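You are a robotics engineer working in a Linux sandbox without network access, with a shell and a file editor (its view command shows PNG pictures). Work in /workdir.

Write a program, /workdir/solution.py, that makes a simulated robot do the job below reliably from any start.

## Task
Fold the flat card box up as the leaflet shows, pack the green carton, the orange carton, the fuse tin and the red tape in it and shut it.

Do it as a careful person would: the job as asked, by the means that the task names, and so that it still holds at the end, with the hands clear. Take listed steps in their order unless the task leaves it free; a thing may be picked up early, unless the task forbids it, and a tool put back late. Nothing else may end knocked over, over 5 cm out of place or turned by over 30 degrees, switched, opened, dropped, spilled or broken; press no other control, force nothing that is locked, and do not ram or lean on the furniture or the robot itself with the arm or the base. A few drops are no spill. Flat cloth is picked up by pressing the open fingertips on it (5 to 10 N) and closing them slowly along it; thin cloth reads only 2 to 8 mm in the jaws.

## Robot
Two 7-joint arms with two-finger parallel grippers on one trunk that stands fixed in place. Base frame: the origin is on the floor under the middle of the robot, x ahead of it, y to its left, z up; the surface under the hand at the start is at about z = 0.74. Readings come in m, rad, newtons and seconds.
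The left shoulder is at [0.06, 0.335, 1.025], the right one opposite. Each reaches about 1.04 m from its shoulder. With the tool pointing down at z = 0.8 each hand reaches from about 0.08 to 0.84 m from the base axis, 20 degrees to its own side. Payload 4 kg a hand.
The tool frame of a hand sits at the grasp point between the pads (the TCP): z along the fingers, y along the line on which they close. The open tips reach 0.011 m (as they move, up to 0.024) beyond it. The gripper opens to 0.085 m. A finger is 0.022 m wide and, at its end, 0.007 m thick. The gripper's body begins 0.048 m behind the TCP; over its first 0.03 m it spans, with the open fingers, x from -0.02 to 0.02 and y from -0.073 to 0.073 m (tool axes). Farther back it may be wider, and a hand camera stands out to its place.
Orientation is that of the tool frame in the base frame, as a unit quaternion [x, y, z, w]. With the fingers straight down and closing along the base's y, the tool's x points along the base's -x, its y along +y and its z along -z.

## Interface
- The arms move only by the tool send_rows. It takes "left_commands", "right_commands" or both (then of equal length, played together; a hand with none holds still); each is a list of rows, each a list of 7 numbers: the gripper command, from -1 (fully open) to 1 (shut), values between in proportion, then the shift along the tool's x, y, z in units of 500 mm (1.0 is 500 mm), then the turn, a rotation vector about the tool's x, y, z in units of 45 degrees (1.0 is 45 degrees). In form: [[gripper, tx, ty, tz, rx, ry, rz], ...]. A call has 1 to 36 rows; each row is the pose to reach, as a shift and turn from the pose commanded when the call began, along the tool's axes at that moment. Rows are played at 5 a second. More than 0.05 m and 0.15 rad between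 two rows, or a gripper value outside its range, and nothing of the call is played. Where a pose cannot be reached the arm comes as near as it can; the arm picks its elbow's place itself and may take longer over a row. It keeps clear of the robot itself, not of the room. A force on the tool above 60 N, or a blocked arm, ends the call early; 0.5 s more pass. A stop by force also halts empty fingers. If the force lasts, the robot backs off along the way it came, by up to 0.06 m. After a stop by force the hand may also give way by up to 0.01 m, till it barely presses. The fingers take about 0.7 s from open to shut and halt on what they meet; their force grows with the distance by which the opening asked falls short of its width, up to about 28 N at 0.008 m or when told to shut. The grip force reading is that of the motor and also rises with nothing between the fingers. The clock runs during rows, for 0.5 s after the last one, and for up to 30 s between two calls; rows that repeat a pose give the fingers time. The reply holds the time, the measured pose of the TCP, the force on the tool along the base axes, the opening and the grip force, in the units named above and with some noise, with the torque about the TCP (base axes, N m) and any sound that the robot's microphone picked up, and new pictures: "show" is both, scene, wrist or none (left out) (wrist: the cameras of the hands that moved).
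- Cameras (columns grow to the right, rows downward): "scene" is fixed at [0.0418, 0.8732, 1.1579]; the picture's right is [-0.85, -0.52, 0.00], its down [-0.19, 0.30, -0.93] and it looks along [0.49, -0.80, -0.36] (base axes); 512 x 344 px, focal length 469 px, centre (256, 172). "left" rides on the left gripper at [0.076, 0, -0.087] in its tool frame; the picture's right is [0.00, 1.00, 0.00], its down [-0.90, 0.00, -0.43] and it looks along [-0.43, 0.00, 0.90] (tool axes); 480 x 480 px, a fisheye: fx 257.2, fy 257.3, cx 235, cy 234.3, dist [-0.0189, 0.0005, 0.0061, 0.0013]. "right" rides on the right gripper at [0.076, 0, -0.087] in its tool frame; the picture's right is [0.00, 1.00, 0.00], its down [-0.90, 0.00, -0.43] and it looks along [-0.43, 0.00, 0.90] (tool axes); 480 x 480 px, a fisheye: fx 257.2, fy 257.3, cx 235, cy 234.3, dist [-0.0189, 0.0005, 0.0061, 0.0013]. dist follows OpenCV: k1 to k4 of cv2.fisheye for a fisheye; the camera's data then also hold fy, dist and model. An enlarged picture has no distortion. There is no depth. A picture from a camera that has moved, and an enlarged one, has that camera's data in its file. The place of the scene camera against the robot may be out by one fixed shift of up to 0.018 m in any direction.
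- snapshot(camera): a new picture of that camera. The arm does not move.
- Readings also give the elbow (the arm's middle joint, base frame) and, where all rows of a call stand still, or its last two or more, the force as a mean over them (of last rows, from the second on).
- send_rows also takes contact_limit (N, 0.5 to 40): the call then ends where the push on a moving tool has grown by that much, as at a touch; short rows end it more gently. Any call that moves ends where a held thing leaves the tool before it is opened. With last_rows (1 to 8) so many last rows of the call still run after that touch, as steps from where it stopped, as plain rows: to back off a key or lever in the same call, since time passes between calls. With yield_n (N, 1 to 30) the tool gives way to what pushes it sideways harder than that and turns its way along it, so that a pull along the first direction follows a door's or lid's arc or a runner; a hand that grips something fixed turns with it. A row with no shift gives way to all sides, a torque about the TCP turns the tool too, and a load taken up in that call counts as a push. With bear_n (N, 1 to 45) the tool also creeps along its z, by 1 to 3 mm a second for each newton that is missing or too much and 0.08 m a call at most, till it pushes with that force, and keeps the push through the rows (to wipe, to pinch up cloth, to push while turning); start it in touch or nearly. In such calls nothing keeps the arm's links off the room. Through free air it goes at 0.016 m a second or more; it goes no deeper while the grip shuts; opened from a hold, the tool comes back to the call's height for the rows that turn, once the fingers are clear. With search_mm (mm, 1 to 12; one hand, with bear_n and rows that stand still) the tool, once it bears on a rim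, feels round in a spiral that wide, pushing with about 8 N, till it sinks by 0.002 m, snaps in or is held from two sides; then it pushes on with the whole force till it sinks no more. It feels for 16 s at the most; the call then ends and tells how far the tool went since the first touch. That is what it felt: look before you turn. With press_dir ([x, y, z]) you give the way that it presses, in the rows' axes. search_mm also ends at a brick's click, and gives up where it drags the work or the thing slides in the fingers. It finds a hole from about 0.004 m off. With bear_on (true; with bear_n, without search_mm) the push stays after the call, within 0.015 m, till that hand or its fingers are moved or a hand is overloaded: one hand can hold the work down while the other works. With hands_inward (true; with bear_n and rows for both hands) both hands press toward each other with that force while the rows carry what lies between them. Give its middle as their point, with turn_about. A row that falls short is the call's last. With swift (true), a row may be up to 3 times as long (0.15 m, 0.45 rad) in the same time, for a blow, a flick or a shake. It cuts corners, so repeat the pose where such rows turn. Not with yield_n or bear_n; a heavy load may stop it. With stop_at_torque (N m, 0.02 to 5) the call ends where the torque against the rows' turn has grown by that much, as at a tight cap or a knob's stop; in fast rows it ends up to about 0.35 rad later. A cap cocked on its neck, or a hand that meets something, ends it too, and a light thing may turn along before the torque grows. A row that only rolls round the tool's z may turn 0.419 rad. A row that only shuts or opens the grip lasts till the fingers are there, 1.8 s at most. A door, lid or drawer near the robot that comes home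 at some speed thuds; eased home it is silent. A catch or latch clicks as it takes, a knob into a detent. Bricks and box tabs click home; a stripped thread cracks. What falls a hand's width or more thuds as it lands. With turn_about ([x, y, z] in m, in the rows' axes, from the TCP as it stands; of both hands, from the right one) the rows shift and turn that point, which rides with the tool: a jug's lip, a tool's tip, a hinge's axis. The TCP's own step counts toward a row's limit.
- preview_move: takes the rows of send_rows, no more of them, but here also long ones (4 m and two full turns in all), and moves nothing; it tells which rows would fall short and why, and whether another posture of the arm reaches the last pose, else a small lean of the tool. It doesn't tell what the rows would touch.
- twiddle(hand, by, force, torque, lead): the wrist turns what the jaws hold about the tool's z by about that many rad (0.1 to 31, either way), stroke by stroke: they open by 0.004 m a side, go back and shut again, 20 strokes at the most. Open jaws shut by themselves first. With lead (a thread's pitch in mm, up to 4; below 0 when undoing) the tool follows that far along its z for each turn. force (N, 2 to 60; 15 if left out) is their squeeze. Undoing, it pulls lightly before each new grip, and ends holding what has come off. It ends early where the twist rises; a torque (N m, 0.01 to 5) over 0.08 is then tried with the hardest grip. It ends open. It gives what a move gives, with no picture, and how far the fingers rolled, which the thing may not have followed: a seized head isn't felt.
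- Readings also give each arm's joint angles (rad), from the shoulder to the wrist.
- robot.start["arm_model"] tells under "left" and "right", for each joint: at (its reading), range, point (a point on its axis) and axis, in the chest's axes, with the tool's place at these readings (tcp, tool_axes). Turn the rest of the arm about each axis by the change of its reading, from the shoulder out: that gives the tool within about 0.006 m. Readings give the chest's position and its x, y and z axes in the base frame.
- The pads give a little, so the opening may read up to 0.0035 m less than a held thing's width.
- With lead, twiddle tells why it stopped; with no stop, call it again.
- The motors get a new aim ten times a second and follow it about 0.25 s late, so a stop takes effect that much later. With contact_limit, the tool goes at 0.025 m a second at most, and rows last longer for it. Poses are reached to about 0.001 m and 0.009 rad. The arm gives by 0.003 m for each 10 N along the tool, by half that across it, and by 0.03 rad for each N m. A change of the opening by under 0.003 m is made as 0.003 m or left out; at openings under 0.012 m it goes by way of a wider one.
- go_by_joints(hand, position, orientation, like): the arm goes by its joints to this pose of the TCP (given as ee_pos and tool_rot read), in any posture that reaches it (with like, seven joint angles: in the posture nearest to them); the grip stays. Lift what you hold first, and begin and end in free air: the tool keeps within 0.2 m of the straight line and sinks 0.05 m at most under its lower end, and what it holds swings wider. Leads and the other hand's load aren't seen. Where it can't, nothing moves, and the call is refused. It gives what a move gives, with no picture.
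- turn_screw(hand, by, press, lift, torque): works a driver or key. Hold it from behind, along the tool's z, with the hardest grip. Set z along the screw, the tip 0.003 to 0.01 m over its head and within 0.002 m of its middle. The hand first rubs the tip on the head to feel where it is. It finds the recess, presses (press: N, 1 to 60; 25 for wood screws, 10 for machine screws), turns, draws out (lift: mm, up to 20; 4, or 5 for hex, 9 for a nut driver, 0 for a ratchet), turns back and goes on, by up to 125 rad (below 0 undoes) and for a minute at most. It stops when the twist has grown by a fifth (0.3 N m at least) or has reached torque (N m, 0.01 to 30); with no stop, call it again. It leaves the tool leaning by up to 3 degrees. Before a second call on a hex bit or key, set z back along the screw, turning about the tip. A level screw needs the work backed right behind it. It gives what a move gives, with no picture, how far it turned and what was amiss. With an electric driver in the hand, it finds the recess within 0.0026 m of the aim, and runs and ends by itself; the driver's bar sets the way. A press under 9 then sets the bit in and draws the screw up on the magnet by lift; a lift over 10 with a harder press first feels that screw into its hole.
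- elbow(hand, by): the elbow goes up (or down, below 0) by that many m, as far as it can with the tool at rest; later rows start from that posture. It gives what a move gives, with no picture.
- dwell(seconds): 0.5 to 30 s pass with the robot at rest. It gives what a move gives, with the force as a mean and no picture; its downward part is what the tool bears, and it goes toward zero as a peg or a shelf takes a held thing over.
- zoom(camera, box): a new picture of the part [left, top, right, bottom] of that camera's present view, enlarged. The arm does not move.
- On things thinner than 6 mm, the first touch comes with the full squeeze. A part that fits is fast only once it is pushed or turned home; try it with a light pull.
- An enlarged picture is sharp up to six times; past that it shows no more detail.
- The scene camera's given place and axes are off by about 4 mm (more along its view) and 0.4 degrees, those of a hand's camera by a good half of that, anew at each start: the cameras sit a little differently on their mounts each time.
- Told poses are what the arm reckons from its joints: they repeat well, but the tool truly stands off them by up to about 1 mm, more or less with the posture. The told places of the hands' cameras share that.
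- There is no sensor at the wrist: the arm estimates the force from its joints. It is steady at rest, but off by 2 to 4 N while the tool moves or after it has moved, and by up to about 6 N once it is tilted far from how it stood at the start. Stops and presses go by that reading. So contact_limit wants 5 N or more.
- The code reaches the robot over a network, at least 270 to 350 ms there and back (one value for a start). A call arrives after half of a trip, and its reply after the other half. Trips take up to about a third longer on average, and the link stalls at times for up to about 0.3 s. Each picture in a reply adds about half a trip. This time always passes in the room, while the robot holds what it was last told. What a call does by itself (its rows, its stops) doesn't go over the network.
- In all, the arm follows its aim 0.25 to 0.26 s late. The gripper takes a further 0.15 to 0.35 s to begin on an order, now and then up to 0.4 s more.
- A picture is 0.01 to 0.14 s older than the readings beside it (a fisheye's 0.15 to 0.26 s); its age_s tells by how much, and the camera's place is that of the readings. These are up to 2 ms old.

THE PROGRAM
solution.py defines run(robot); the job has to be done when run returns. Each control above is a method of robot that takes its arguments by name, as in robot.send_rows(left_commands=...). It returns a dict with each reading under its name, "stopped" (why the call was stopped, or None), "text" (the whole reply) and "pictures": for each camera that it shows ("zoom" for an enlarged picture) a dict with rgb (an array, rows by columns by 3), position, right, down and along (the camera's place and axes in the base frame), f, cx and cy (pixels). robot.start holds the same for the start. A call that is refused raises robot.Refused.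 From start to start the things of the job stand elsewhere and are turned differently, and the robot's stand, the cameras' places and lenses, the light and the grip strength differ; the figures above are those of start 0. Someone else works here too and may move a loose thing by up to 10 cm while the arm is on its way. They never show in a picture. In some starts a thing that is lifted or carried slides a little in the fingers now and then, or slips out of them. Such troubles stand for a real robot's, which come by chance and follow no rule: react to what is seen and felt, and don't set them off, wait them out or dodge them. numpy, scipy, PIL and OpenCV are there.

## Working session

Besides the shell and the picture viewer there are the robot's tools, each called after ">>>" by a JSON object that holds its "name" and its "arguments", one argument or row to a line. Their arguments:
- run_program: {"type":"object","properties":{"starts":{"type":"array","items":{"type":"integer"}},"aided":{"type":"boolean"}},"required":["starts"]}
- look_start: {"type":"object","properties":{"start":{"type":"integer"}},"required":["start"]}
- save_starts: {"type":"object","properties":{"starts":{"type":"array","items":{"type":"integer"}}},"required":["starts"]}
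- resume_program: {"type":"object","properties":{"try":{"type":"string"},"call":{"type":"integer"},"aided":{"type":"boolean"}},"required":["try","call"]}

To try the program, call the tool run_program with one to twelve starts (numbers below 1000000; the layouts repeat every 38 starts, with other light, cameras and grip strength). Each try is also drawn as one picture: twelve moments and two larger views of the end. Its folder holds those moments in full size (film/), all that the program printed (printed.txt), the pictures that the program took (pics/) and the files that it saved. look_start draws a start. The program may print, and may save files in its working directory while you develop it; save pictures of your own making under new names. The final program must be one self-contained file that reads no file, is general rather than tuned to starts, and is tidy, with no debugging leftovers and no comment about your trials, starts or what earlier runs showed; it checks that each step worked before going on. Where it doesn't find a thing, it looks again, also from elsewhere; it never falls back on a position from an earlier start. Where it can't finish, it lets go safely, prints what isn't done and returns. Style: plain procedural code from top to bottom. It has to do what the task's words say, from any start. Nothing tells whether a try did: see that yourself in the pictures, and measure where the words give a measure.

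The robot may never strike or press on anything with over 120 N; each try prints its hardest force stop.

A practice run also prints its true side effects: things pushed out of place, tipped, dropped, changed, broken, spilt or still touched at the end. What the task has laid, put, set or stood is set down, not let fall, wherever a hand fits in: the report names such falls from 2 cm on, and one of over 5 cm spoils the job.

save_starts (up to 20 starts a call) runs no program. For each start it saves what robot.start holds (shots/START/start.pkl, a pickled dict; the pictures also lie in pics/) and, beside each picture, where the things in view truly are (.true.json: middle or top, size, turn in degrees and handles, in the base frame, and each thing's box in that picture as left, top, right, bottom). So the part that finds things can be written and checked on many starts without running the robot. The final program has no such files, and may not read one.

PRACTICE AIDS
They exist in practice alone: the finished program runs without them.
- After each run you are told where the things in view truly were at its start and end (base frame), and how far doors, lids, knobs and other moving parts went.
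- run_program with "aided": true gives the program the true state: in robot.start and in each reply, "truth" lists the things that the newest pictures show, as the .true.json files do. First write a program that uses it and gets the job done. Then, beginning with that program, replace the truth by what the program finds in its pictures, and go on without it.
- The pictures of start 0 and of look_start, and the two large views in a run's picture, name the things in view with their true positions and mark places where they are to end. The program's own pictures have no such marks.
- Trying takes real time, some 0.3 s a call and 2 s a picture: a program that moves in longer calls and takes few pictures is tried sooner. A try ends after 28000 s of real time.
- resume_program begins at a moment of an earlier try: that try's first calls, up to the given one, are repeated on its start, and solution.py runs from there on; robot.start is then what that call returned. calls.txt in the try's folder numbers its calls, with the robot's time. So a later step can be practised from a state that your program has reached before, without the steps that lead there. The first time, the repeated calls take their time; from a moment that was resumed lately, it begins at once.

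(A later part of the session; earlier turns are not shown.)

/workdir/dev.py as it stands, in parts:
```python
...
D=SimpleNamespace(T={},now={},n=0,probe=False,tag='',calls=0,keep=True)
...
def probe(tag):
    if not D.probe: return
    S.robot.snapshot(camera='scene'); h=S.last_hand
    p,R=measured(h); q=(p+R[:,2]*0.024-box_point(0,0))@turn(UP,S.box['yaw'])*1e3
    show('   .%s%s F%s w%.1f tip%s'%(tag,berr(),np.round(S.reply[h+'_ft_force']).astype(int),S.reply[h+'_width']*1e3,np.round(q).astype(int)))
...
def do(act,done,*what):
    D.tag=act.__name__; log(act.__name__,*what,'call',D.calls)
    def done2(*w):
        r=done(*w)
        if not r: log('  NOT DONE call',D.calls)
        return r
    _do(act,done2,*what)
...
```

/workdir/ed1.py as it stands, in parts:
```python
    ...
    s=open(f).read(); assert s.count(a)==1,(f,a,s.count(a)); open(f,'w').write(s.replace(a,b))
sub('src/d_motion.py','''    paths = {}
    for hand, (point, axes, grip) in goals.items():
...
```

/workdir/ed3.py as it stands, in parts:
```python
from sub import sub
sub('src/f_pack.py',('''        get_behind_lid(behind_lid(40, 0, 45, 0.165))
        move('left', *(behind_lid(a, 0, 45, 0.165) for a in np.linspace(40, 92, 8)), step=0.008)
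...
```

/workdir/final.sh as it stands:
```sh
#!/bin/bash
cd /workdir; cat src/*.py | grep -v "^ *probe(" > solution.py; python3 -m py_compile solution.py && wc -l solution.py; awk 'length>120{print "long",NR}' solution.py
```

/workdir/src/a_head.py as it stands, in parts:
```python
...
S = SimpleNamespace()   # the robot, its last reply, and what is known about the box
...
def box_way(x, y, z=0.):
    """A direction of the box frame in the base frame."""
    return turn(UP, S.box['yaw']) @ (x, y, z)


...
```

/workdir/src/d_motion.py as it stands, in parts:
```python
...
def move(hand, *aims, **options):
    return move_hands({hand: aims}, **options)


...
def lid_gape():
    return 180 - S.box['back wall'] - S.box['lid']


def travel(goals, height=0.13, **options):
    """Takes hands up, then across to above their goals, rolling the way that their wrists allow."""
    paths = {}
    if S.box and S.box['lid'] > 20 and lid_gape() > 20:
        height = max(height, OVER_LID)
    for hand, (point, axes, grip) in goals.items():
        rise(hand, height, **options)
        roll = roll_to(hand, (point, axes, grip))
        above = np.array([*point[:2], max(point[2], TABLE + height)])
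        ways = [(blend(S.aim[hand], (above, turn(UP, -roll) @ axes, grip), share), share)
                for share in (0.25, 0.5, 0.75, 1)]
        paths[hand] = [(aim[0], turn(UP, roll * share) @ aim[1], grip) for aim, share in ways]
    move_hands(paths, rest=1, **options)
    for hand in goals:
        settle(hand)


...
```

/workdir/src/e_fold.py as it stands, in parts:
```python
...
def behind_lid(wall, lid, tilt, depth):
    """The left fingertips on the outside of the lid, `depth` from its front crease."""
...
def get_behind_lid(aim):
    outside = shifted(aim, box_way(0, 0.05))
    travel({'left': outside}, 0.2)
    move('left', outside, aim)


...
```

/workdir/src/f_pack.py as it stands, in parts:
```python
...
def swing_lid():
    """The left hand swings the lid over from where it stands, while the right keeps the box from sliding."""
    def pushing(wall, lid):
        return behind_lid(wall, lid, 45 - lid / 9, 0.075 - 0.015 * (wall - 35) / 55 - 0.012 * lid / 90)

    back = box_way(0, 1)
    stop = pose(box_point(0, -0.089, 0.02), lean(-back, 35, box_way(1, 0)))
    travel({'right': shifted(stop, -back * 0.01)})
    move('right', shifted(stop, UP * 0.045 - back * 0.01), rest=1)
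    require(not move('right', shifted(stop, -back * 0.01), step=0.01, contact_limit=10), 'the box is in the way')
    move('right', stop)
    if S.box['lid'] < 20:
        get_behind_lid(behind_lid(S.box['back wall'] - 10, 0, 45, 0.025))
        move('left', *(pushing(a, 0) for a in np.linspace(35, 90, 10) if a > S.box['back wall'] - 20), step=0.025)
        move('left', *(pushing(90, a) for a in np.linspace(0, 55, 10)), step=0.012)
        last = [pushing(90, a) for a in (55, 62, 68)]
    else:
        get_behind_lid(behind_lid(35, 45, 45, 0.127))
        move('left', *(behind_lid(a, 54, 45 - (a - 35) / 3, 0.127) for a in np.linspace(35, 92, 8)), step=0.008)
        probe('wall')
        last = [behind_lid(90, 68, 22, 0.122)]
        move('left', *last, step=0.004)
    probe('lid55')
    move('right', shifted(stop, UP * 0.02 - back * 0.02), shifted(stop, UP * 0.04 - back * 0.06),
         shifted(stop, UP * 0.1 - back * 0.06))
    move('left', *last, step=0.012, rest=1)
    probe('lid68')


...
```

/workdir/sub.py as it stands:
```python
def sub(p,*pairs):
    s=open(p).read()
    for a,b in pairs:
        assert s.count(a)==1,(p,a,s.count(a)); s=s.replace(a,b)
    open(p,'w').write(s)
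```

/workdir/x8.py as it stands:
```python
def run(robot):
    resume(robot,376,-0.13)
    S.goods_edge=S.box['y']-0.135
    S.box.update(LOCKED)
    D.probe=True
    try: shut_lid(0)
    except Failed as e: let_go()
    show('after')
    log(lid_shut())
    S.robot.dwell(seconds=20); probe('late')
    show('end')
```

```bash
cd /workdir; cat runs/077_start770/log.txt runs/078_start36/log.txt | grep -v elbow | cut -c1-200
```

```text
resume WT=93 BW=50 lid=44 LF=67 LS=90 LBE=89 LLW=97 RS=90 RBE=89 RLW=98
   .walle(0.0,1.0,0.0) F[-1  1  0] w0.0 tip[ 0 70 56] FW=89 IW=86 BW=90 lid=56
   .lid55e(0.0,1.0,0.0) F[0 0 0] w0.0 tip[-1 64 56] lid=65
   .lid68e(0.0,1.0,0.0) F[0 0 0] w0.0 tip[-1 64 55] 
   .backede(0.0,3.0,0.0) F[-1  1 -1] w0.0 tip[-1 93 34] BW=86 lid=69 LF=74
   .folde(-1.0,2.0,0.0) F[-2 -5  2] w0.0 tip[  1 -62  77] BW=84 lid=72 LF=118
   .tucke(-1.0,1.0,0.0) F[ 0 -2  1] w0.0 tip[  1 -65  48] lid=78
   .freee(0.0,10.0,-1.0) F[-1  0  3] w0.0 tip[  0 -87  49] BW=74 lid=47 LF=69
   .downe(0.0,20.4,-0.4) F[1 2 0] w0.0 tip[  0 -55  50] BW=63
after BW=50 lid=44
  look201 r 0.76 e(1.8,-0.8,0.1)  BW70/50 lid19/44 LF51/69
False
   .latee(1.8,-0.8,0.1) F[-1  2  0] w84.8 tip[  0  56 226] 
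end 
resume FW=89 WT=94 IW=85 BW=32 LF=47 LS=90 LBE=96 RS=90 RBE=96
   .lid55e(0.4,0.0,0.5) F[2 4 0] w0.0 tip[  0  11 100] BW=91 lid=52 LFE=90 LLW=97 RFE=90 RLW=99
   .lid68e(0.4,4.0,0.5) F[ 1  4 -1] w0.0 tip[ 0  0 84] lid=65
   .backede(0.4,-2.0,0.5) F[ 0  5 -1] w0.0 tip[ 0 94 34] lid=69 LF=54
   .folde(-1.6,-3.0,-0.5) F[ -1 -10   3] w0.0 tip[  2 -66  77] BW=85 lid=75 LF=98 LBE=89 RBE=89
   .tucke(-1.6,-4.0,-0.5) F[  1 -11   4] w0.0 tip[  2 -71  49] lid=85 LF=102
   .freee(0.4,2.0,-0.5) F[-1  1 -1] w0.0 tip[ -1 -87  48] LF=91
   .downe(0.4,2.0,-0.5) F[-1  0  1] w0.0 tip[  0 -56  49] lid=92 LF=87
after 
  look201 r 0.62/0.62 e(0.8,-3.4,-0.3)  BW87/87 lid91/92 LF90/87
  look202 r 0.77 e(-0.2,-3.7,-0.1)  BW87/87 lid94/92 LF90/87
True
   .latee(-0.2,-3.7,-0.1) F[ 0  0 -2] w84.9 tip[   1 -114   96] 
end 
```

```bash
cd /workdir; cat > ed4.py <<'E'
from sub import sub
sub('src/f_pack.py',('''        last = [behind_lid(90, 68, 22, 0.122)]
        move('left', *last, step=0.004)
''','''        last = [pushing(90, 73)]
        move('left', behind_lid(90, 68, 22, 0.122), *last, step=0.008)
'''))
E
python3 ed4.py; ./mk.sh dev.py x8.py
```

```text
1479 solution.py
```

>>> {"name": "resume_program", "arguments": {
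  "try": "074_start770",
  "call": 398,
  "aided": true
}}

```text
start 770: the program ran to its end; ended at 1013 s after 38 calls; force stops 0; side effects: none; picture: runs/079_start770/film.png
truly, at the start (base frame, m): flat card box middle [0.431, 0.107, 0.741], turned 38.0 degrees; green carton middle [0.426, -0.366, 0.765], turned -72.0 degrees; flat card box inside top [0.43, 0.108, 0.743], turned 38.0 degrees; orange carton middle [0.346, -0.392, 0.763], turned -72.0 degrees; fuse tin middle [0.39, -0.255, 0.761], turned -162.0 degrees; red tape middle [0.31, -0.281, 0.76], turned -162.0 degrees; flat card box left front ear middle [0.402, -0.05, 0.741], turned to -0.0 degrees (shut 90.0, open 0.0); flat card box left side middle [0.336, 0.034, 0.741], turned to 0.0 degrees (shut 90.0, open 0.0); flat card box front wall middle [0.494, 0.024, 0.741], turned to -0.0 degrees (shut 90.0, open 0.0); flat card box wall top middle [0.51, 0.004, 0.741], turned to -0.0 degrees (shut 90.0, open 0.0); flat card box inner wall middle [0.526, -0.016, 0.741], turned to 0.0 degrees (shut 90.0, open 0.0); flat card box left back ear middle [0.273, 0.117, 0.741], turned to 0.0 degrees (shut 90.0, open 0.0); flat card box back wall middle [0.367, 0.19, 0.741], turned to -0.0 degrees (shut 90.0, open 0.0); small goods board middle [0.367, -0.321, 0.745], turned -162.0 degrees; flat card box right front ear middle [0.59, 0.095, 0.741], turned to -0.0 degrees (shut 90.0, open 0.0); flat card box right side middle [0.525, 0.18, 0.741], turned to 0.0 degrees (shut 90.0, open 0.0)
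truly, at the end (base frame, m): flat card box middle [0.51, -0.009, 0.741], turned 1.0 degrees; green carton middle [0.471, 0.022, 0.757], turned 2.0 degrees; flat card box inside top [0.51, -0.007, 0.743], turned 1.0 degrees; orange carton middle [0.551, 0.024, 0.755], turned 2.0 degrees; fuse tin middle [0.471, -0.039, 0.753], turned -70.0 degrees; red tape middle [0.55, -0.038, 0.752], turned -71.0 degrees; flat card box lid flap middle [0.508, 0.074, 0.934], turned to 69.9 degrees (shut 90.0, open 0.0); flat card box lid middle [0.507, 0.097, 0.853], turned to 43.7 degrees (shut 90.0, open 0.0); flat card box right lid wing middle [0.597, 0.082, 0.854], turned to 97.9 degrees (shut 90.0, open 0.0); flat card box left lid wing middle [0.418, 0.077, 0.854], turned to 97.0 degrees (shut 90.0, open 0.0); flat card box back wall middle [0.508, 0.087, 0.759], turned to 50.0 degrees (shut 90.0, open 0.0); flat card box right back ear middle [0.579, 0.071, 0.764], turned to 89.2 degrees (shut 90.0, open 0.0); flat card box left back ear middle [0.437, 0.068, 0.764], turned to 89.2 degrees (shut 90.0, open 0.0); flat card box wall top middle [0.512, -0.088, 0.786], turned to 93.4 degrees (shut 90.0, open 0.0); flat card box right side middle [0.607, -0.007, 0.764], turned to 89.6 degrees (shut 90.0, open 0.0); flat card box left side middle [0.413, -0.011, 0.764], turned to 89.6 degrees (shut 90.0, open 0.0)
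truly, parts that move: flat card box left front ear turns from 90 (shut) to 0 (open) degrees: -0 at the start, -0 to -0 on the way, -0 at the end; flat card box left side turns from 90 (shut) to 0 (open) degrees: 0 at the start, 0 to 89.6 on the way, 89.6 at the end; flat card box front wall turns from 90 (shut) to 0 (open) degrees: -0 at the start, -0 to 89.4 on the way, 89.4 at the end; flat card box wall top turns from 90 (shut) to 0 (open) degrees: -0 at the start, -0 to 93.4 on the way, 93.4 at the end; flat card box inner wall turns from 90 (shut) to 0 (open) degrees: 0 at the start, 0 to 85.7 on the way, 85.7 at the end; flat card box left back ear turns from 90 (shut) to 0 (open) degrees: 0 at the start, 0 to 90.3 on the way, 89.2 at the end; flat card box back wall turns from 90 (shut) to 0 (open) degrees: -0 at the start, -0 to 90.5 on the way, 50 at the end; flat card box right front ear turns from 90 (shut) to 0 (open) degrees: -0 at the start, -0 to -0 on the way, -0 at the end
```

```bash
cd /workdir; cat runs/079_start770/log.txt | grep -v elbow | cut -c1-200; grep -A14 "^shut_lid" runs/066_start*/log.txt | grep -c "NOT DONE"
```

```text
resume WT=93 BW=50 lid=44 LF=67 LS=90 LBE=89 LLW=97 RS=90 RBE=89 RLW=98
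   .walle(1.0,1.0,0.0) F[-1  1  0] w0.0 tip[ 1 70 57] FW=89 IW=86 BW=90 lid=57
   .lid55e(0.0,1.0,0.0) F[-2  0  1] w0.0 tip[ 1 -6 78] lid=72
   .lid68e(0.0,1.0,0.0) F[-2  0  1] w0.0 tip[ 0 -5 78] 
   .backede(1.0,4.0,-1.0) F[ 0 -2  0] w0.0 tip[ 0 92 34] BW=86 lid=70 LF=74
   .folde(0.0,2.0,0.0) F[-1 -5  2] w0.0 tip[  1 -63  77] lid=72 LF=119
   .tucke(0.0,3.0,0.0) F[-1 -2  1] w0.0 tip[  0 -65  47] lid=77
   .freee(0.0,15.0,0.0) F[-1  3  0] w0.0 tip[ -1 -86  49] BW=69 lid=46
   .downe(0.0,20.0,-0.3) F[-1  2  0] w0.0 tip[ -1 -55  49] BW=64 LF=70
after BW=50 lid=44
  look201 r 0.64/0.81 e(1.4,-0.8,0.3)  BW46/50 lid49/44 LF59/70
False
   .latee(1.4,-0.8,0.3) F[-1  2  0] w85.2 tip[  0  56 226] 
end 
2
```

```bash
cd /workdir; for f in runs/06[36]_start*/log.txt; do sed -n '/^shut_lid/,$p' $f | grep -q "NOT DONE" && { echo $f; sed -n '/^shut_lid/,$p' $f | grep -v elbow| cut -c1-150; }; done; sed -n '/^def swing_lid/,/^def tuck_flap/p' src/f_pack.py
```

```text
runs/066_start0/log.txt
shut_lid call 334
  look48 r 0.85 e(0.7,-0.5,0.4)  BW87/87 lid94/93 LF90/87
  look49 r 0.77 e(0.0,-2.5,0.4)  BW78/87 lid90/93 LF92/87
  NOT DONE call 358
  look50 r 0.85 e(0.8,-0.2,-0.3)  BW87/87 lid95/94 LF90/86
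  look51 r 0.78 e(2.2,-1.0,-0.4)  BW78/87 lid90/94 LF92/86
  NOT DONE call 375
  look52 r 0.85 e(0.8,-0.2,0.4)  BW87/87 lid95/94 LF90/86
  look53 r 0.78 e(2.3,-1.6,0.4)  BW87/87 lid94/94 LF90/86
end FW=89 WT=93 IW=86 BW=87 lid=94 LF=86 LS=90 LFE=90 LBE=89 LLW=97 RS=90 RFE=90 RBE=89 RLW=98
def swing_lid():
    """The left hand swings the lid over from where it stands, while the right keeps the box from sliding."""
    def pushing(wall, lid):
        return behind_lid(wall, lid, 45 - lid / 9, 0.075 - 0.015 * (wall - 35) / 55 - 0.012 * lid / 90)

    back = box_way(0, 1)
    stop = pose(box_point(0, -0.089, 0.02), lean(-back, 35, box_way(1, 0)))
    travel({'right': shifted(stop, -back * 0.01)})
    move('right', shifted(stop, UP * 0.045 - back * 0.01), rest=1)
    require(not move('right', shifted(stop, -back * 0.01), step=0.01, contact_limit=10), 'the box is in the way')
    move('right', stop)
    if S.box['lid'] < 20:
        get_behind_lid(behind_lid(S.box['back wall'] - 10, 0, 45, 0.025))
        move('left', *(pushing(a, 0) for a in np.linspace(35, 90, 10) if a > S.box['back wall'] - 20), step=0.025)
        move('left', *(pushing(90, a) for a in np.linspace(0, 55, 10)), step=0.012)
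        last = [pushing(90, a) for a in (55, 62, 68)]
    else:
        get_behind_lid(behind_lid(35, 45, 45, 0.127))
        move('left', *(behind_lid(a, 54, 45 - (a - 35) / 3, 0.127) for a in np.linspace(35, 92, 8)), step=0.008)
        probe('wall')
        last = [pushing(90, 73)]
        move('left', behind_lid(90, 68, 22, 0.122), *last, step=0.008)
    probe('lid55')
    move('right', shifted(stop, UP * 0.02 - back * 0.02), shifted(stop, UP * 0.04 - back * 0.06),
         shifted(stop, UP * 0.1 - back * 0.06))
    move('left', *last, step=0.012, rest=1)
    probe('lid68')


def tuck_flap(gape, flap):
```

```bash
cd /workdir; cat > ed5.py <<'E'
from sub import sub
sub('src/f_pack.py',('''    """The left hand swings the lid over from where it stands, while the right keeps the box from sliding."""
''','''    """The left hand swings the lid over, while the right keeps the box from sliding.

    A lid that is already bent is pushed next to its crease, or its wings would meet the ears.
    """
'''),
('''    back = box_way(0, 1)
    stop =''','''    back, now = box_way(0, 1), 180 - lid_gape()
    stop ='''),
('''    if S.box['lid'] < 20:
        get_behind_lid(behind_lid(S.box['back wall'] - 10, 0, 45, 0.025))
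''','''    if now < 60:
        get_behind_lid(behind_lid(now - 10, 0, 45, 0.025))
'''),
("if a > S.box['back wall'] - 20)","if a > now - 20)"),
('''        last = [pushing(90, a) for a in (55, 62, 68)]
''',''),
('''        probe('wall')
        last = [pushing(90, 73)]
        move('left', behind_lid(90, 68, 22, 0.122), *last, step=0.008)
''','''        move('left', behind_lid(90, 68, 22, 0.122), pushing(90, 68), step=0.008)
'''),
("    move('left', *last, step=0.012, rest=1)\n","    move('left', pushing(90, 68), step=0.01, rest=1)\n"))
sub('src/d_motion.py',("S.box['lid'] > 20 and lid_gape() > 20","20 < lid_gape() < 120"))
sub('dev.py',("D.tag=act.__name__;","D.tag=act.__name__; D.probe=D.probe or D.tag=='shut_lid';"))
E
python3 ed5.py; sed -i "/probe('lid55')/d;/probe('free')/d;/probe('down')/d" src/f_pack.py; ./mk.sh dev.py; diff -r src_final src
```

```text
1465 solution.py
diff -r src_final/a_head.py src/a_head.py
21a22
> OVER_LID = 0.26         # height at which a hand clears the lid while it stands upright
diff -r src_final/d_motion.py src/d_motion.py
123a124,127
> def lid_gape():
>     return 180 - S.box['back wall'] - S.box['lid']
> 
> 
126a131,132
>     if S.box and 20 < lid_gape() < 120:
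>         height = max(height, OVER_LID)
239c245
<         S.box = before
---
>         S.box = {**before, 'x': (before['x'] + S.box['x']) / 2, 'y': (before['y'] + S.box['y']) / 2}
diff -r src_final/e_fold.py src/e_fold.py
137c137
<     if not standing or S.box['back wall'] > 50 or is_there():
---
>     if not standing or lid_gape() < 65 or is_there():
323c323
<     fold_panel('left', 'lid flap', 0, 20, 97, 0, effort)
---
>     fold_panel('left', 'lid flap', 0, 20, 100, 0, effort)
diff -r src_final/f_pack.py src/f_pack.py
121c121,124
<     """The left hand swings the lid over from where it stands, while the right keeps the box from sliding."""
---
>     """The left hand swings the lid over, while the right keeps the box from sliding.
> 
>     A lid that is already bent is pushed next to its crease, or its wings would meet the ears.
>     """
125c128
<     back, now = box_way(0, 1), min(S.box['back wall'] + S.box['lid'], 150)
---
>     back, now = box_way(0, 1), 180 - lid_gape()
127,128d129
<     raising = [pushing(a, 0) for a in np.linspace(35, 90, 10) if a > now - 20]
<     closing = [pushing(90, a) for a in np.linspace(0, 55, 10) if 90 + a > now - 20]
130,134c131,141
<     move('right', shifted(stop, -back * 0.01), stop)
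<     get_behind_lid(behind_lid(now - 10, 0, 45, 0.025) if now < 55 else (raising + closing)[0])
<     move('left', *raising, step=0.025)
<     move('left', *closing, step=0.012)
<     probe('lid55')
---
>     move('right', shifted(stop, UP * 0.045 - back * 0.01), rest=1)
>     require(not move('right', shifted(stop, -back * 0.01), step=0.01, contact_limit=10), 'the box is in the way')
>     move('right', stop)
>     if now < 60:
>         get_behind_lid(behind_lid(now - 10, 0, 45, 0.025))
>         move('left', *(pushing(a, 0) for a in np.linspace(35, 90, 10) if a > now - 20), step=0.025)
>         move('left', *(pushing(90, a) for a in np.linspace(0, 55, 10)), step=0.012)
>     else:
>         get_behind_lid(behind_lid(35, 45, 45, 0.127))
>         move('left', *(behind_lid(a, 54, 45 - (a - 35) / 3, 0.127) for a in np.linspace(35, 92, 8)), step=0.008)
>         move('left', behind_lid(90, 68, 22, 0.122), pushing(90, 68), step=0.008)
137c144
<     move('left', *(pushing(90, a) for a in (55, 62, 68)), step=0.012, rest=1)
---
>     move('left', pushing(90, 68), step=0.01, rest=1)
149d155
<     probe('free')
154c160
<     back, gape, flap = box_way(0, 1), 180 - S.box['back wall'] - S.box['lid'], 80
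---
>     back, gape, flap = box_way(0, 1), lid_gape(), 80
173d178
<     probe('down')
180,181c185,186
<     inspect('right', ['back wall'], 0, 0.2)
<     if S.box['back wall'] + S.box['lid'] > 160:
---
>     inspect('right', ['back wall'], 0, 0.22)
>     if lid_gape() < 20:
183c188
<     return S.box['back wall'] + S.box['lid'] > 177
---
>     return lid_gape() < 3
```

>>> {"name": "run_program", "arguments": {
  "starts": [770,871,198,2003,2110,2222,2345,2468,2579,2690,2801,2912],
  "aided": true
}}

```text
start 770: the program ran to its end; ended at 876 s after 374 calls; force stops 0; side effects: none; picture: runs/080_start770/film.png
truly, at the start (base frame, m): flat card box middle [0.431, 0.107, 0.741], turned 38.0 degrees; green carton middle [0.426, -0.366, 0.765], turned -72.0 degrees; flat card box inside top [0.43, 0.108, 0.743], turned 38.0 degrees; orange carton middle [0.346, -0.392, 0.763], turned -72.0 degrees; fuse tin middle [0.39, -0.255, 0.761], turned -162.0 degrees; red tape middle [0.31, -0.281, 0.76], turned -162.0 degrees; flat card box left front ear middle [0.402, -0.05, 0.741], turned to -0.0 degrees (shut 90.0, open 0.0); flat card box left side middle [0.336, 0.034, 0.741], turned to 0.0 degrees (shut 90.0, open 0.0); flat card box front wall middle [0.494, 0.024, 0.741], turned to -0.0 degrees (shut 90.0, open 0.0); flat card box wall top middle [0.51, 0.004, 0.741], turned to -0.0 degrees (shut 90.0, open 0.0); flat card box inner wall middle [0.526, -0.016, 0.741], turned to 0.0 degrees (shut 90.0, open 0.0); flat card box left back ear middle [0.273, 0.117, 0.741], turned to 0.0 degrees (shut 90.0, open 0.0); flat card box back wall middle [0.367, 0.19, 0.741], turned to -0.0 degrees (shut 90.0, open 0.0); small goods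 board middle [0.367, -0.321, 0.745], turned -162.0 degrees; flat card box right front ear middle [0.59, 0.095, 0.741], turned to -0.0 degrees (shut 90.0, open 0.0); flat card box right side middle [0.525, 0.18, 0.741], turned to 0.0 degrees (shut 90.0, open 0.0)
truly, at the end (base frame, m): flat card box middle [0.509, 0.026, 0.741], turned 1.0 degrees; flat card box inside top [0.509, 0.028, 0.743], turned 1.0 degrees; flat card box wall top middle [0.51, -0.052, 0.786], turned to 93.2 degrees (shut 90.0, open 0.0); flat card box lid flap middle [0.51, -0.044, 0.77], turned to 87.1 degrees (shut 90.0, open 0.0); flat card box front wall middle [0.51, -0.056, 0.764], turned to 89.4 degrees (shut 90.0, open 0.0); flat card box inner wall middle [0.51, -0.048, 0.764], turned to 85.9 degrees (shut 90.0, open 0.0); flat card box lid middle [0.509, 0.033, 0.787], turned to 92.3 degrees (shut 90.0, open 0.0); flat card box right lid wing middle [0.598, 0.032, 0.77], turned to 97.7 degrees (shut 90.0, open 0.0); flat card box left lid wing middle [0.419, 0.029, 0.77], turned to 97.0 degrees (shut 90.0, open 0.0); flat card box right side middle [0.605, 0.028, 0.764], turned to 89.5 degrees (shut 90.0, open 0.0); flat card box left side middle [0.412, 0.025, 0.764], turned to 89.5 degrees (shut 90.0, open 0.0); flat card box back wall middle [0.507, 0.109, 0.764], turned to 87.2 degrees (shut 90.0, open 0.0); flat card box right back ear middle [0.579, 0.106, 0.764], turned to 89.4 degrees (shut 90.0, open 0.0); flat card box left back ear middle [0.436, 0.104, 0.764], turned to 89.4 degrees (shut 90.0, open 0.0); small goods board middle [0.367, -0.321, 0.745], turned -162.0 degrees; blue t-shirt middle [0.602, 0.536, 0.784], its own corners (two of the hem, then the upper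 outer ends) [[0.56, 0.435, 0.742], [0.578, 0.468, 0.741], [0.643, 0.438, 0.771], [0.629, 0.439, 0.744]], the middle of its top edge [0.624, 0.6, 0.813], 13% lying open
truly, parts that move: flat card box left front ear turns from 90 (shut) to 0 (open) degrees: -0 at the start, -78.9 to 165 on the way, 89.6 at the end; flat card box left side turns from 90 (shut) to 0 (open) degrees: 0 at the start, 0 to 160.8 on the way, 89.5 at the end; flat card box front wall turns from 90 (shut) to 0 (open) degrees: -0 at the start, -0 to 90.7 on the way, 89.4 at the end; flat card box wall top turns from 90 (shut) to 0 (open) degrees: -0 at the start, -0 to 119.1 on the way, 93.2 at the end; flat card box inner wall turns from 90 (shut) to 0 (open) degrees: 0 at the start, 0 to 110.5 on the way, 85.9 at the end; flat card box left back ear turns from 90 (shut) to 0 (open) degrees: 0 at the start, -78.9 to 172 on the way, 89.4 at the end; flat card box back wall turns from 90 (shut) to 0 (open) degrees: -0 at the start, -0.2 to 90.7 on the way, 87.2 at the end; flat card box right front ear turns from 90 (shut) to 0 (open) degrees: -0 at the start, -78.8 to 164.1 on the way, 89.6 at the end
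The box is folded, packed and shut.

start 871: the program ran to its end; ended at 905 s after 380 calls; force stops 0; side effects: none; picture: runs/080_start871/film.png
truly, at the start (base frame, m): flat card box middle [0.613, 0.089, 0.741], turned 45.0 degrees; green carton middle [0.575, -0.346, 0.765], turned -121.0 degrees; flat card box inside top [0.611, 0.09, 0.743], turned 45.0 degrees; orange carton middle [0.504, -0.303, 0.763], turned -121.0 degrees; fuse tin middle [0.636, -0.246, 0.761], turned 149.0 degrees; red tape middle [0.564, -0.203, 0.76], turned 149.0 degrees; flat card box back wall middle [0.538, 0.162, 0.741], turned to -0.0 degrees (shut 90.0, open 0.0); flat card box left back ear middle [0.455, 0.077, 0.741], turned to 0.0 degrees (shut 90.0, open 0.0); flat card box lid middle [0.468, 0.231, 0.741], turned to -0.0 degrees (shut 90.0, open 0.0); small goods board middle [0.572, -0.272, 0.745], turned 149.0 degrees; flat card box left lid wing middle [0.389, 0.156, 0.741], turned to 0.0 degrees (shut 90.0, open 0.0); flat card box left side middle [0.529, 0.004, 0.741], turned to 0.0 degrees (shut 90.0, open 0.0); flat card box right back ear middle [0.622, 0.246, 0.741], turned to 0.0 degrees (shut 90.0, open 0.0); flat card box right lid wing middle [0.542, 0.311, 0.741], turned to 0.0 degrees (shut 90.0, open 0.0); flat card box right side middle [0.696, 0.174, 0.741], turned to 0.0 degrees (shut 90.0, open 0.0); flat card box lid flap middle [0.4, 0.298, 0.741], turned to 0.0 degrees (shut 90.0, open 0.0)
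truly, at the end (base frame, m): flat card box middle [0.516, 0.031, 0.741], turned 1.0 degrees; flat card box inside top [0.516, 0.032, 0.743], turned 1.0 degrees; flat card box wall top middle [0.517, -0.048, 0.786], turned to 90.9 degrees (shut 90.0, open 0.0); flat card box front wall middle [0.517, -0.051, 0.764], turned to 89.3 degrees (shut 90.0, open 0.0); flat card box lid flap middle [0.517, -0.04, 0.769], turned to 86.9 degrees (shut 90.0, open 0.0); flat card box inner wall middle [0.517, -0.044, 0.764], turned to 88.2 degrees (shut 90.0, open 0.0); flat card box lid middle [0.516, 0.038, 0.787], turned to 92.6 degrees (shut 90.0, open 0.0); flat card box left lid wing middle [0.426, 0.033, 0.77], turned to 97.9 degrees (shut 90.0, open 0.0); flat card box right lid wing middle [0.605, 0.036, 0.77], turned to 98.0 degrees (shut 90.0, open 0.0); flat card box left side middle [0.419, 0.029, 0.764], turned to 89.2 degrees (shut 90.0, open 0.0); flat card box right side middle [0.612, 0.032, 0.764], turned to 89.2 degrees (shut 90.0, open 0.0); flat card box back wall middle [0.514, 0.113, 0.764], turned to 87.2 degrees (shut 90.0, open 0.0); flat card box left back ear middle [0.443, 0.108, 0.764], turned to 89.3 degrees (shut 90.0, open 0.0); small goods board middle [0.572, -0.272, 0.745], turned 149.0 degrees; flat card box right back ear middle [0.586, 0.11, 0.764], turned to 89.3 degrees (shut 90.0, open 0.0)
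truly, parts that move: flat card box back wall turns from 90 (shut) to 0 (open) degrees: -0 at the start, -0.2 to 90.7 on the way, 87.2 at the end; flat card box left back ear turns from 90 (shut) to 0 (open) degrees: 0 at the start, -78.9 to 172 on the way, 89.3 at the end; flat card box lid turns from 90 (shut) to 0 (open) degrees: -0 at the start, -1.2 to 92.6 on the way, 92.6 at the end; flat card box left lid wing turns from 90 (shut) to 0 (open) degrees: 0 at the start, 0 to 172 on the way, 97.9 at the end; flat card box left side turns from 90 (shut) to 0 (open) degrees: 0 at the start, 0 to 161.3 on the way, 89.2 at the end; flat card box right back ear turns from 90 (shut) to 0 (open) degrees: 0 at the start, -76.2 to 172 on the way, 89.3 at the end; flat card box right lid wing turns from 90 (shut) to 0 (open) degrees: 0 at the start, 0 to 172 on the way, 98 at the end; flat card box right side turns from 90 (shut) to 0 (open) degrees: 0 at the start, 0 to 160.2 on the way, 89.2 at the end
The box is folded, packed and shut.

start 198: the program ran to its end; ended at 931 s after 385 calls; force stops 0; side effects: none; picture: runs/080_start198/film.png
truly, at the start (base frame, m): flat card box middle [0.524, 0.063, 0.741], turned -93.0 degrees; green carton middle [0.407, -0.323, 0.765], turned -88.0 degrees; flat card box inside top [0.525, 0.063, 0.743], turned -93.0 degrees; orange carton middle [0.323, -0.325, 0.763], turned -88.0 degrees; fuse tin middle [0.403, -0.206, 0.761], turned -178.0 degrees; red tape middle [0.319, -0.208, 0.76], turned -178.0 degrees; flat card box inner wall middle [0.368, 0.07, 0.741], turned to 0.0 degrees (shut 90.0, open 0.0); flat card box wall top middle [0.394, 0.069, 0.741], turned to -0.0 degrees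 (shut 90.0, open 0.0); flat card box front wall middle [0.419, 0.068, 0.741], turned to -0.0 degrees (shut 90.0, open 0.0); flat card box right front ear middle [0.411, -0.051, 0.741], turned to -0.0 degrees (shut 90.0, open 0.0); small goods board middle [0.363, -0.262, 0.745], turned -178.0 degrees; flat card box right side middle [0.518, -0.056, 0.741], turned to 0.0 degrees (shut 90.0, open 0.0); flat card box left front ear middle [0.422, 0.187, 0.741], turned to -0.0 degrees (shut 90.0, open 0.0); flat card box left side middle [0.529, 0.182, 0.741], turned to 0.0 degrees (shut 90.0, open 0.0); flat card box back wall middle [0.628, 0.058, 0.741], turned to -0.0 degrees (shut 90.0, open 0.0); flat card box right back ear middle [0.622, -0.061, 0.741], turned to 0.0 degrees (shut 90.0, open 0.0)
truly, at the end (base frame, m): flat card box middle [0.515, 0.016, 0.741], turned 0.0 degrees; flat card box inside top [0.515, 0.017, 0.743], turned 0.0 degrees; flat card box wall top middle [0.515, -0.063, 0.786], turned to 93.3 degrees (shut 90.0, open 0.0); flat card box front wall middle [0.515, -0.066, 0.764], turned to 89.4 degrees (shut 90.0, open 0.0); flat card box inner wall middle [0.515, -0.059, 0.764], turned to 85.8 degrees (shut 90.0, open 0.0); flat card box lid flap middle [0.515, -0.055, 0.766], turned to 85.9 degrees (shut 90.0, open 0.0); flat card box lid middle [0.515, 0.023, 0.785], turned to 93.7 degrees (shut 90.0, open 0.0); flat card box left lid wing middle [0.425, 0.02, 0.768], turned to 97.3 degrees (shut 90.0, open 0.0); flat card box right lid wing middle [0.605, 0.02, 0.768], turned to 98.1 degrees (shut 90.0, open 0.0); flat card box left side middle [0.418, 0.016, 0.764], turned to 89.6 degrees (shut 90.0, open 0.0); flat card box right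 side middle [0.612, 0.016, 0.764], turned to 89.6 degrees (shut 90.0, open 0.0); flat card box back wall middle [0.515, 0.098, 0.764], turned to 87.3 degrees (shut 90.0, open 0.0); flat card box left back ear middle [0.444, 0.094, 0.764], turned to 89.4 degrees (shut 90.0, open 0.0); flat card box right back ear middle [0.586, 0.094, 0.764], turned to 89.4 degrees (shut 90.0, open 0.0); small goods board middle [0.363, -0.262, 0.745], turned -178.0 degrees; blue t-shirt middle [0.653, 0.584, 0.786], its own corners (two of the hem, then the upper outer ends) [[0.611, 0.486, 0.742], [0.629, 0.518, 0.741], [0.692, 0.487, 0.77], [0.679, 0.488, 0.744]], the middle of its top edge [0.674, 0.643, 0.819], 12% lying open
truly, parts that move: flat card box inner wall turns from 90 (shut) to 0 (open) degrees: 0 at the start, 0 to 109.7 on the way, 85.8 at the end; flat card box wall top turns from 90 (shut) to 0 (open) degrees: -0 at the start, -0 to 118.4 on the way, 93.3 at the end; flat card box front wall turns from 90 (shut) to 0 (open) degrees: -0 at the start, -0 to 90.6 on the way, 89.4 at the end; flat card box right front ear turns from 90 (shut) to 0 (open) degrees: -0 at the start, -77.1 to 161.3 on the way, 89.6 at the end; flat card box right side turns from 90 (shut) to 0 (open) degrees: 0 at the start, 0 to 160.5 on the way, 89.6 at the end; flat card box left front ear turns from 90 (shut) to 0 (open) degrees: -0 at the start, -78.9 to 165.5 on the way, 89.6 at the end; flat card box left side turns from 90 (shut) to 0 (open) degrees: 0 at the start, 0 to 161.1 on the way, 89.6 at the end; flat card box back wall turns from 90 (shut) to 0 (open) degrees: -0 at the start, -0.1 to 90.8 on the way, 87.3 at the end
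The box is folded, packed and shut.

start 2003: the program ran to its end; ended at 853 s after 361 calls; force stops 0; side effects: none; picture: runs/080_start2003/film.png
truly, at the start (base frame, m): flat card box middle [0.484, 0.178, 0.741], turned -2.0 degrees; green carton middle [0.372, -0.117, 0.765], turned 72.0 degrees; flat card box inside top [0.484, 0.179, 0.743], turned -2.0 degrees; orange carton middle [0.452, -0.144, 0.763], turned 72.0 degrees; fuse tin middle [0.336, -0.228, 0.761], turned -18.0 degrees; red tape middle [0.415, -0.255, 0.76], turned -18.0 degrees; flat card box right side middle [0.603, 0.173, 0.741], turned to 0.0 degrees (shut 90.0, open 0.0); flat card box front wall middle [0.48, 0.073, 0.741], turned to -0.0 degrees (shut 90.0, open 0.0); flat card box wall top middle [0.479, 0.048, 0.741], turned to -0.0 degrees (shut 90.0, open 0.0); flat card box right front ear middle [0.599, 0.066, 0.741], turned to -0.0 degrees (shut 90.0, open 0.0); small goods board middle [0.393, -0.189, 0.745], turned -18.0 degrees; flat card box inner wall middle [0.478, 0.022, 0.741], turned to 0.0 degrees (shut 90.0, open 0.0); flat card box back wall middle [0.488, 0.282, 0.741], turned to -0.0 degrees (shut 90.0, open 0.0); flat card box right back ear middle [0.607, 0.276, 0.741], turned to 0.0 degrees (shut 90.0, open 0.0); flat card box left side middle [0.365, 0.182, 0.741], turned to 0.0 degrees (shut 90.0, open 0.0); flat card box left front ear middle [0.361, 0.076, 0.741], turned to -0.0 degrees (shut 90.0, open 0.0)
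truly, at the end (base frame, m): flat card box middle [0.515, 0.078, 0.741], turned 0.0 degrees; green carton middle [0.473, 0.11, 0.757], turned 0.0 degrees; flat card box inside top [0.515, 0.079, 0.743], turned 0.0 degrees; flat card box wall top middle [0.515, -0.001, 0.786], turned to 90.8 degrees (shut 90.0, open 0.0); flat card box lid flap middle [0.515, 0.007, 0.769], turned to 87.0 degrees (shut 90.0, open 0.0); flat card box front wall middle [0.515, -0.004, 0.764], turned to 89.3 degrees (shut 90.0, open 0.0); flat card box inner wall middle [0.515, 0.003, 0.764], turned to 88.3 degrees (shut 90.0, open 0.0); flat card box lid middle [0.515, 0.085, 0.787], turned to 92.5 degrees (shut 90.0, open 0.0); flat card box right lid wing middle [0.605, 0.082, 0.77], turned to 98.1 degrees (shut 90.0, open 0.0); flat card box left lid wing middle [0.425, 0.081, 0.77], turned to 97.9 degrees (shut 90.0, open 0.0); flat card box right side middle [0.612, 0.078, 0.764], turned to 89.2 degrees (shut 90.0, open 0.0); flat card box left side middle [0.418, 0.077, 0.764], turned to 89.2 degrees (shut 90.0, open 0.0); flat card box back wall middle [0.515, 0.16, 0.764], turned to 87.2 degrees (shut 90.0, open 0.0); small goods board middle [0.393, -0.189, 0.745], turned -18.0 degrees; flat card box right back ear middle [0.586, 0.156, 0.764], turned to 89.3 degrees (shut 90.0, open 0.0); flat card box left back ear middle [0.443, 0.156, 0.764], turned to 89.3 degrees (shut 90.0, open 0.0)
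truly, parts that move: flat card box right side turns from 90 (shut) to 0 (open) degrees: 0 at the start, 0 to 160.2 on the way, 89.2 at the end; flat card box front wall turns from 90 (shut) to 0 (open) degrees: -0 at the start, -0 to 90.6 on the way, 89.3 at the end; flat card box wall top turns from 90 (shut) to 0 (open) degrees: -0 at the start, -0 to 118.2 on the way, 90.8 at the end; flat card box right front ear turns from 90 (shut) to 0 (open) degrees: -0 at the start, -76 to 160.6 on the way, 89.6 at the end; flat card box inner wall turns from 90 (shut) to 0 (open) degrees: 0 at the start, -0.4 to 108.7 on the way, 88.3 at the end; flat card box back wall turns from 90 (shut) to 0 (open) degrees: -0 at the start, -0.2 to 90.7 on the way, 87.2 at the end; flat card box right back ear turns from 90 (shut) to 0 (open) degrees: 0 at the start, -76 to 172 on the way, 89.3 at the end; flat card box left side turns from 90 (shut) to 0 (open) degrees: 0 at the start, 0 to 160.8 on the way, 89.2 at the end
The box is folded, packed and shut.

start 2110: the program ran to its end; ended at 1208 s after 512 calls; force stops 0; side effects: none; picture: runs/080_start2110/film.png
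truly, at the start (base frame, m): flat card box middle [0.432, 0.115, 0.741], turned 5.0 degrees; green carton middle [0.381, -0.144, 0.765], turned 44.0 degrees; flat card box inside top [0.432, 0.117, 0.743], turned 5.0 degrees; orange carton middle [0.439, -0.204, 0.763], turned 44.0 degrees; fuse tin middle [0.296, -0.225, 0.761], turned -46.0 degrees; red tape middle [0.355, -0.285, 0.76], turned -46.0 degrees; flat card box right side middle [0.55, 0.125, 0.741], turned to 0.0 degrees (shut 90.0, open 0.0); flat card box right front ear middle [0.559, 0.019, 0.741], turned to -0.0 degrees (shut 90.0, open 0.0); flat card box front wall middle [0.441, 0.011, 0.741], turned to -0.0 degrees (shut 90.0, open 0.0); flat card box wall top middle [0.443, -0.014, 0.741], turned to -0.0 degrees (shut 90.0, open 0.0); flat card box right back ear middle [0.541, 0.229, 0.741], turned to 0.0 degrees (shut 90.0, open 0.0); flat card box inner wall middle [0.445, -0.04, 0.741], turned to 0.0 degrees (shut 90.0, open 0.0); flat card box back wall middle [0.423, 0.219, 0.741], turned to -0.0 degrees (shut 90.0, open 0.0); small goods board middle [0.365, -0.217, 0.745], turned -46.0 degrees; flat card box left side middle [0.313, 0.105, 0.741], turned to 0.0 degrees (shut 90.0, open 0.0); flat card box left front ear middle [0.322, -0.001, 0.741], turned to -0.0 degrees (shut 90.0, open 0.0)
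truly, at the end (base frame, m): flat card box middle [0.52, 0.01, 0.741], turned 0.0 degrees; green carton middle [0.482, 0.045, 0.757], turned -1.0 degrees; flat card box inside top [0.52, 0.011, 0.743], turned 0.0 degrees; orange carton middle [0.563, 0.044, 0.755], turned 0.0 degrees; fuse tin middle [0.48, -0.014, 0.753], turned 43.0 degrees; red tape middle [0.559, -0.018, 0.752], turned 45.0 degrees; flat card box lid flap middle [0.52, 0.071, 0.939], turned to 23.7 degrees (shut 90.0, open 0.0); flat card box lid middle [0.52, 0.101, 0.85], turned to 54.3 degrees (shut 90.0, open 0.0); flat card box left lid wing middle [0.43, 0.084, 0.849], turned to 97.5 degrees (shut 90.0, open 0.0); flat card box right lid wing middle [0.61, 0.084, 0.849], turned to 97.9 degrees (shut 90.0, open 0.0); flat card box back wall middle [0.52, 0.106, 0.759], turned to 50.1 degrees (shut 90.0, open 0.0); flat card box left back ear middle [0.449, 0.087, 0.764], turned to 91.5 degrees (shut 90.0, open 0.0); flat card box right back ear middle [0.591, 0.087, 0.764], turned to 91.5 degrees (shut 90.0, open 0.0); flat card box wall top middle [0.52, -0.069, 0.786], turned to 92.1 degrees (shut 90.0, open 0.0); flat card box left side middle [0.423, 0.01, 0.764], turned to 89.5 degrees (shut 90.0, open 0.0); flat card box right side middle [0.617, 0.01, 0.764], turned to 89.5 degrees (shut 90.0, open 0.0)
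truly, parts that move: flat card box right side turns from 90 (shut) to 0 (open) degrees: 0 at the start, 0 to 160.6 on the way, 89.5 at the end; flat card box right front ear turns from 90 (shut) to 0 (open) degrees: -0 at the start, -77.7 to 160.4 on the way, 89.6 at the end; flat card box front wall turns from 90 (shut) to 0 (open) degrees: -0 at the start, -0 to 90.6 on the way, 89.4 at the end; flat card box wall top turns from 90 (shut) to 0 (open) degrees: -0 at the start, -0 to 117.4 on the way, 92.1 at the end; flat card box right back ear turns from 90 (shut) to 0 (open) degrees: 0 at the start, -77.6 to 172 on the way, 91.5 at the end; flat card box inner wall turns from 90 (shut) to 0 (open) degrees: 0 at the start, 0 to 109.5 on the way, 87 at the end; flat card box back wall turns from 90 (shut) to 0 (open) degrees: -0 at the start, -0.1 to 90.8 on the way, 50.1 at the end; flat card box left side turns from 90 (shut) to 0 (open) degrees: 0 at the start, 0 to 160.7 on the way, 89.5 at the end
Not done: shutting the lid (shut lid failed: the box has moved).

start 2222: the program ran to its end; ended at 870 s after 359 calls; force stops 0; side effects: none; picture: runs/080_start2222/film.png
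truly, at the start (base frame, m): flat card box middle [0.454, 0.13, 0.741], turned 1.0 degrees; green carton middle [0.43, -0.252, 0.765], turned -97.0 degrees; flat card box inside top [0.454, 0.131, 0.743], turned 1.0 degrees; orange carton middle [0.347, -0.243, 0.763], turned -97.0 degrees; fuse tin middle [0.444, -0.136, 0.761], turned 173.0 degrees; red tape middle [0.36, -0.126, 0.76], turned 173.0 degrees; flat card box right side middle [0.573, 0.131, 0.741], turned to 0.0 degrees (shut 90.0, open 0.0); flat card box right back ear middle [0.572, 0.234, 0.741], turned to 0.0 degrees (shut 90.0, open 0.0); flat card box back wall middle [0.453, 0.234, 0.741], turned to -0.0 degrees (shut 90.0, open 0.0); flat card box right front ear middle [0.574, 0.024, 0.741], turned to -0.0 degrees (shut 90.0, open 0.0); flat card box front wall middle [0.455, 0.025, 0.741], turned to -0.0 degrees (shut 90.0, open 0.0); flat card box wall top middle [0.455, 0.0, 0.741], turned to -0.0 degrees (shut 90.0, open 0.0); flat card box inner wall middle [0.455, -0.026, 0.741], turned to 0.0 degrees (shut 90.0, open 0.0); flat card box left side middle [0.335, 0.129, 0.741], turned to 0.0 degrees (shut 90.0, open 0.0); flat card box right lid wing middle [0.561, 0.337, 0.741], turned to 0.0 degrees (shut 90.0, open 0.0); flat card box lid middle [0.452, 0.333, 0.741], turned to 0.0 degrees (shut 90.0, open 0.0)
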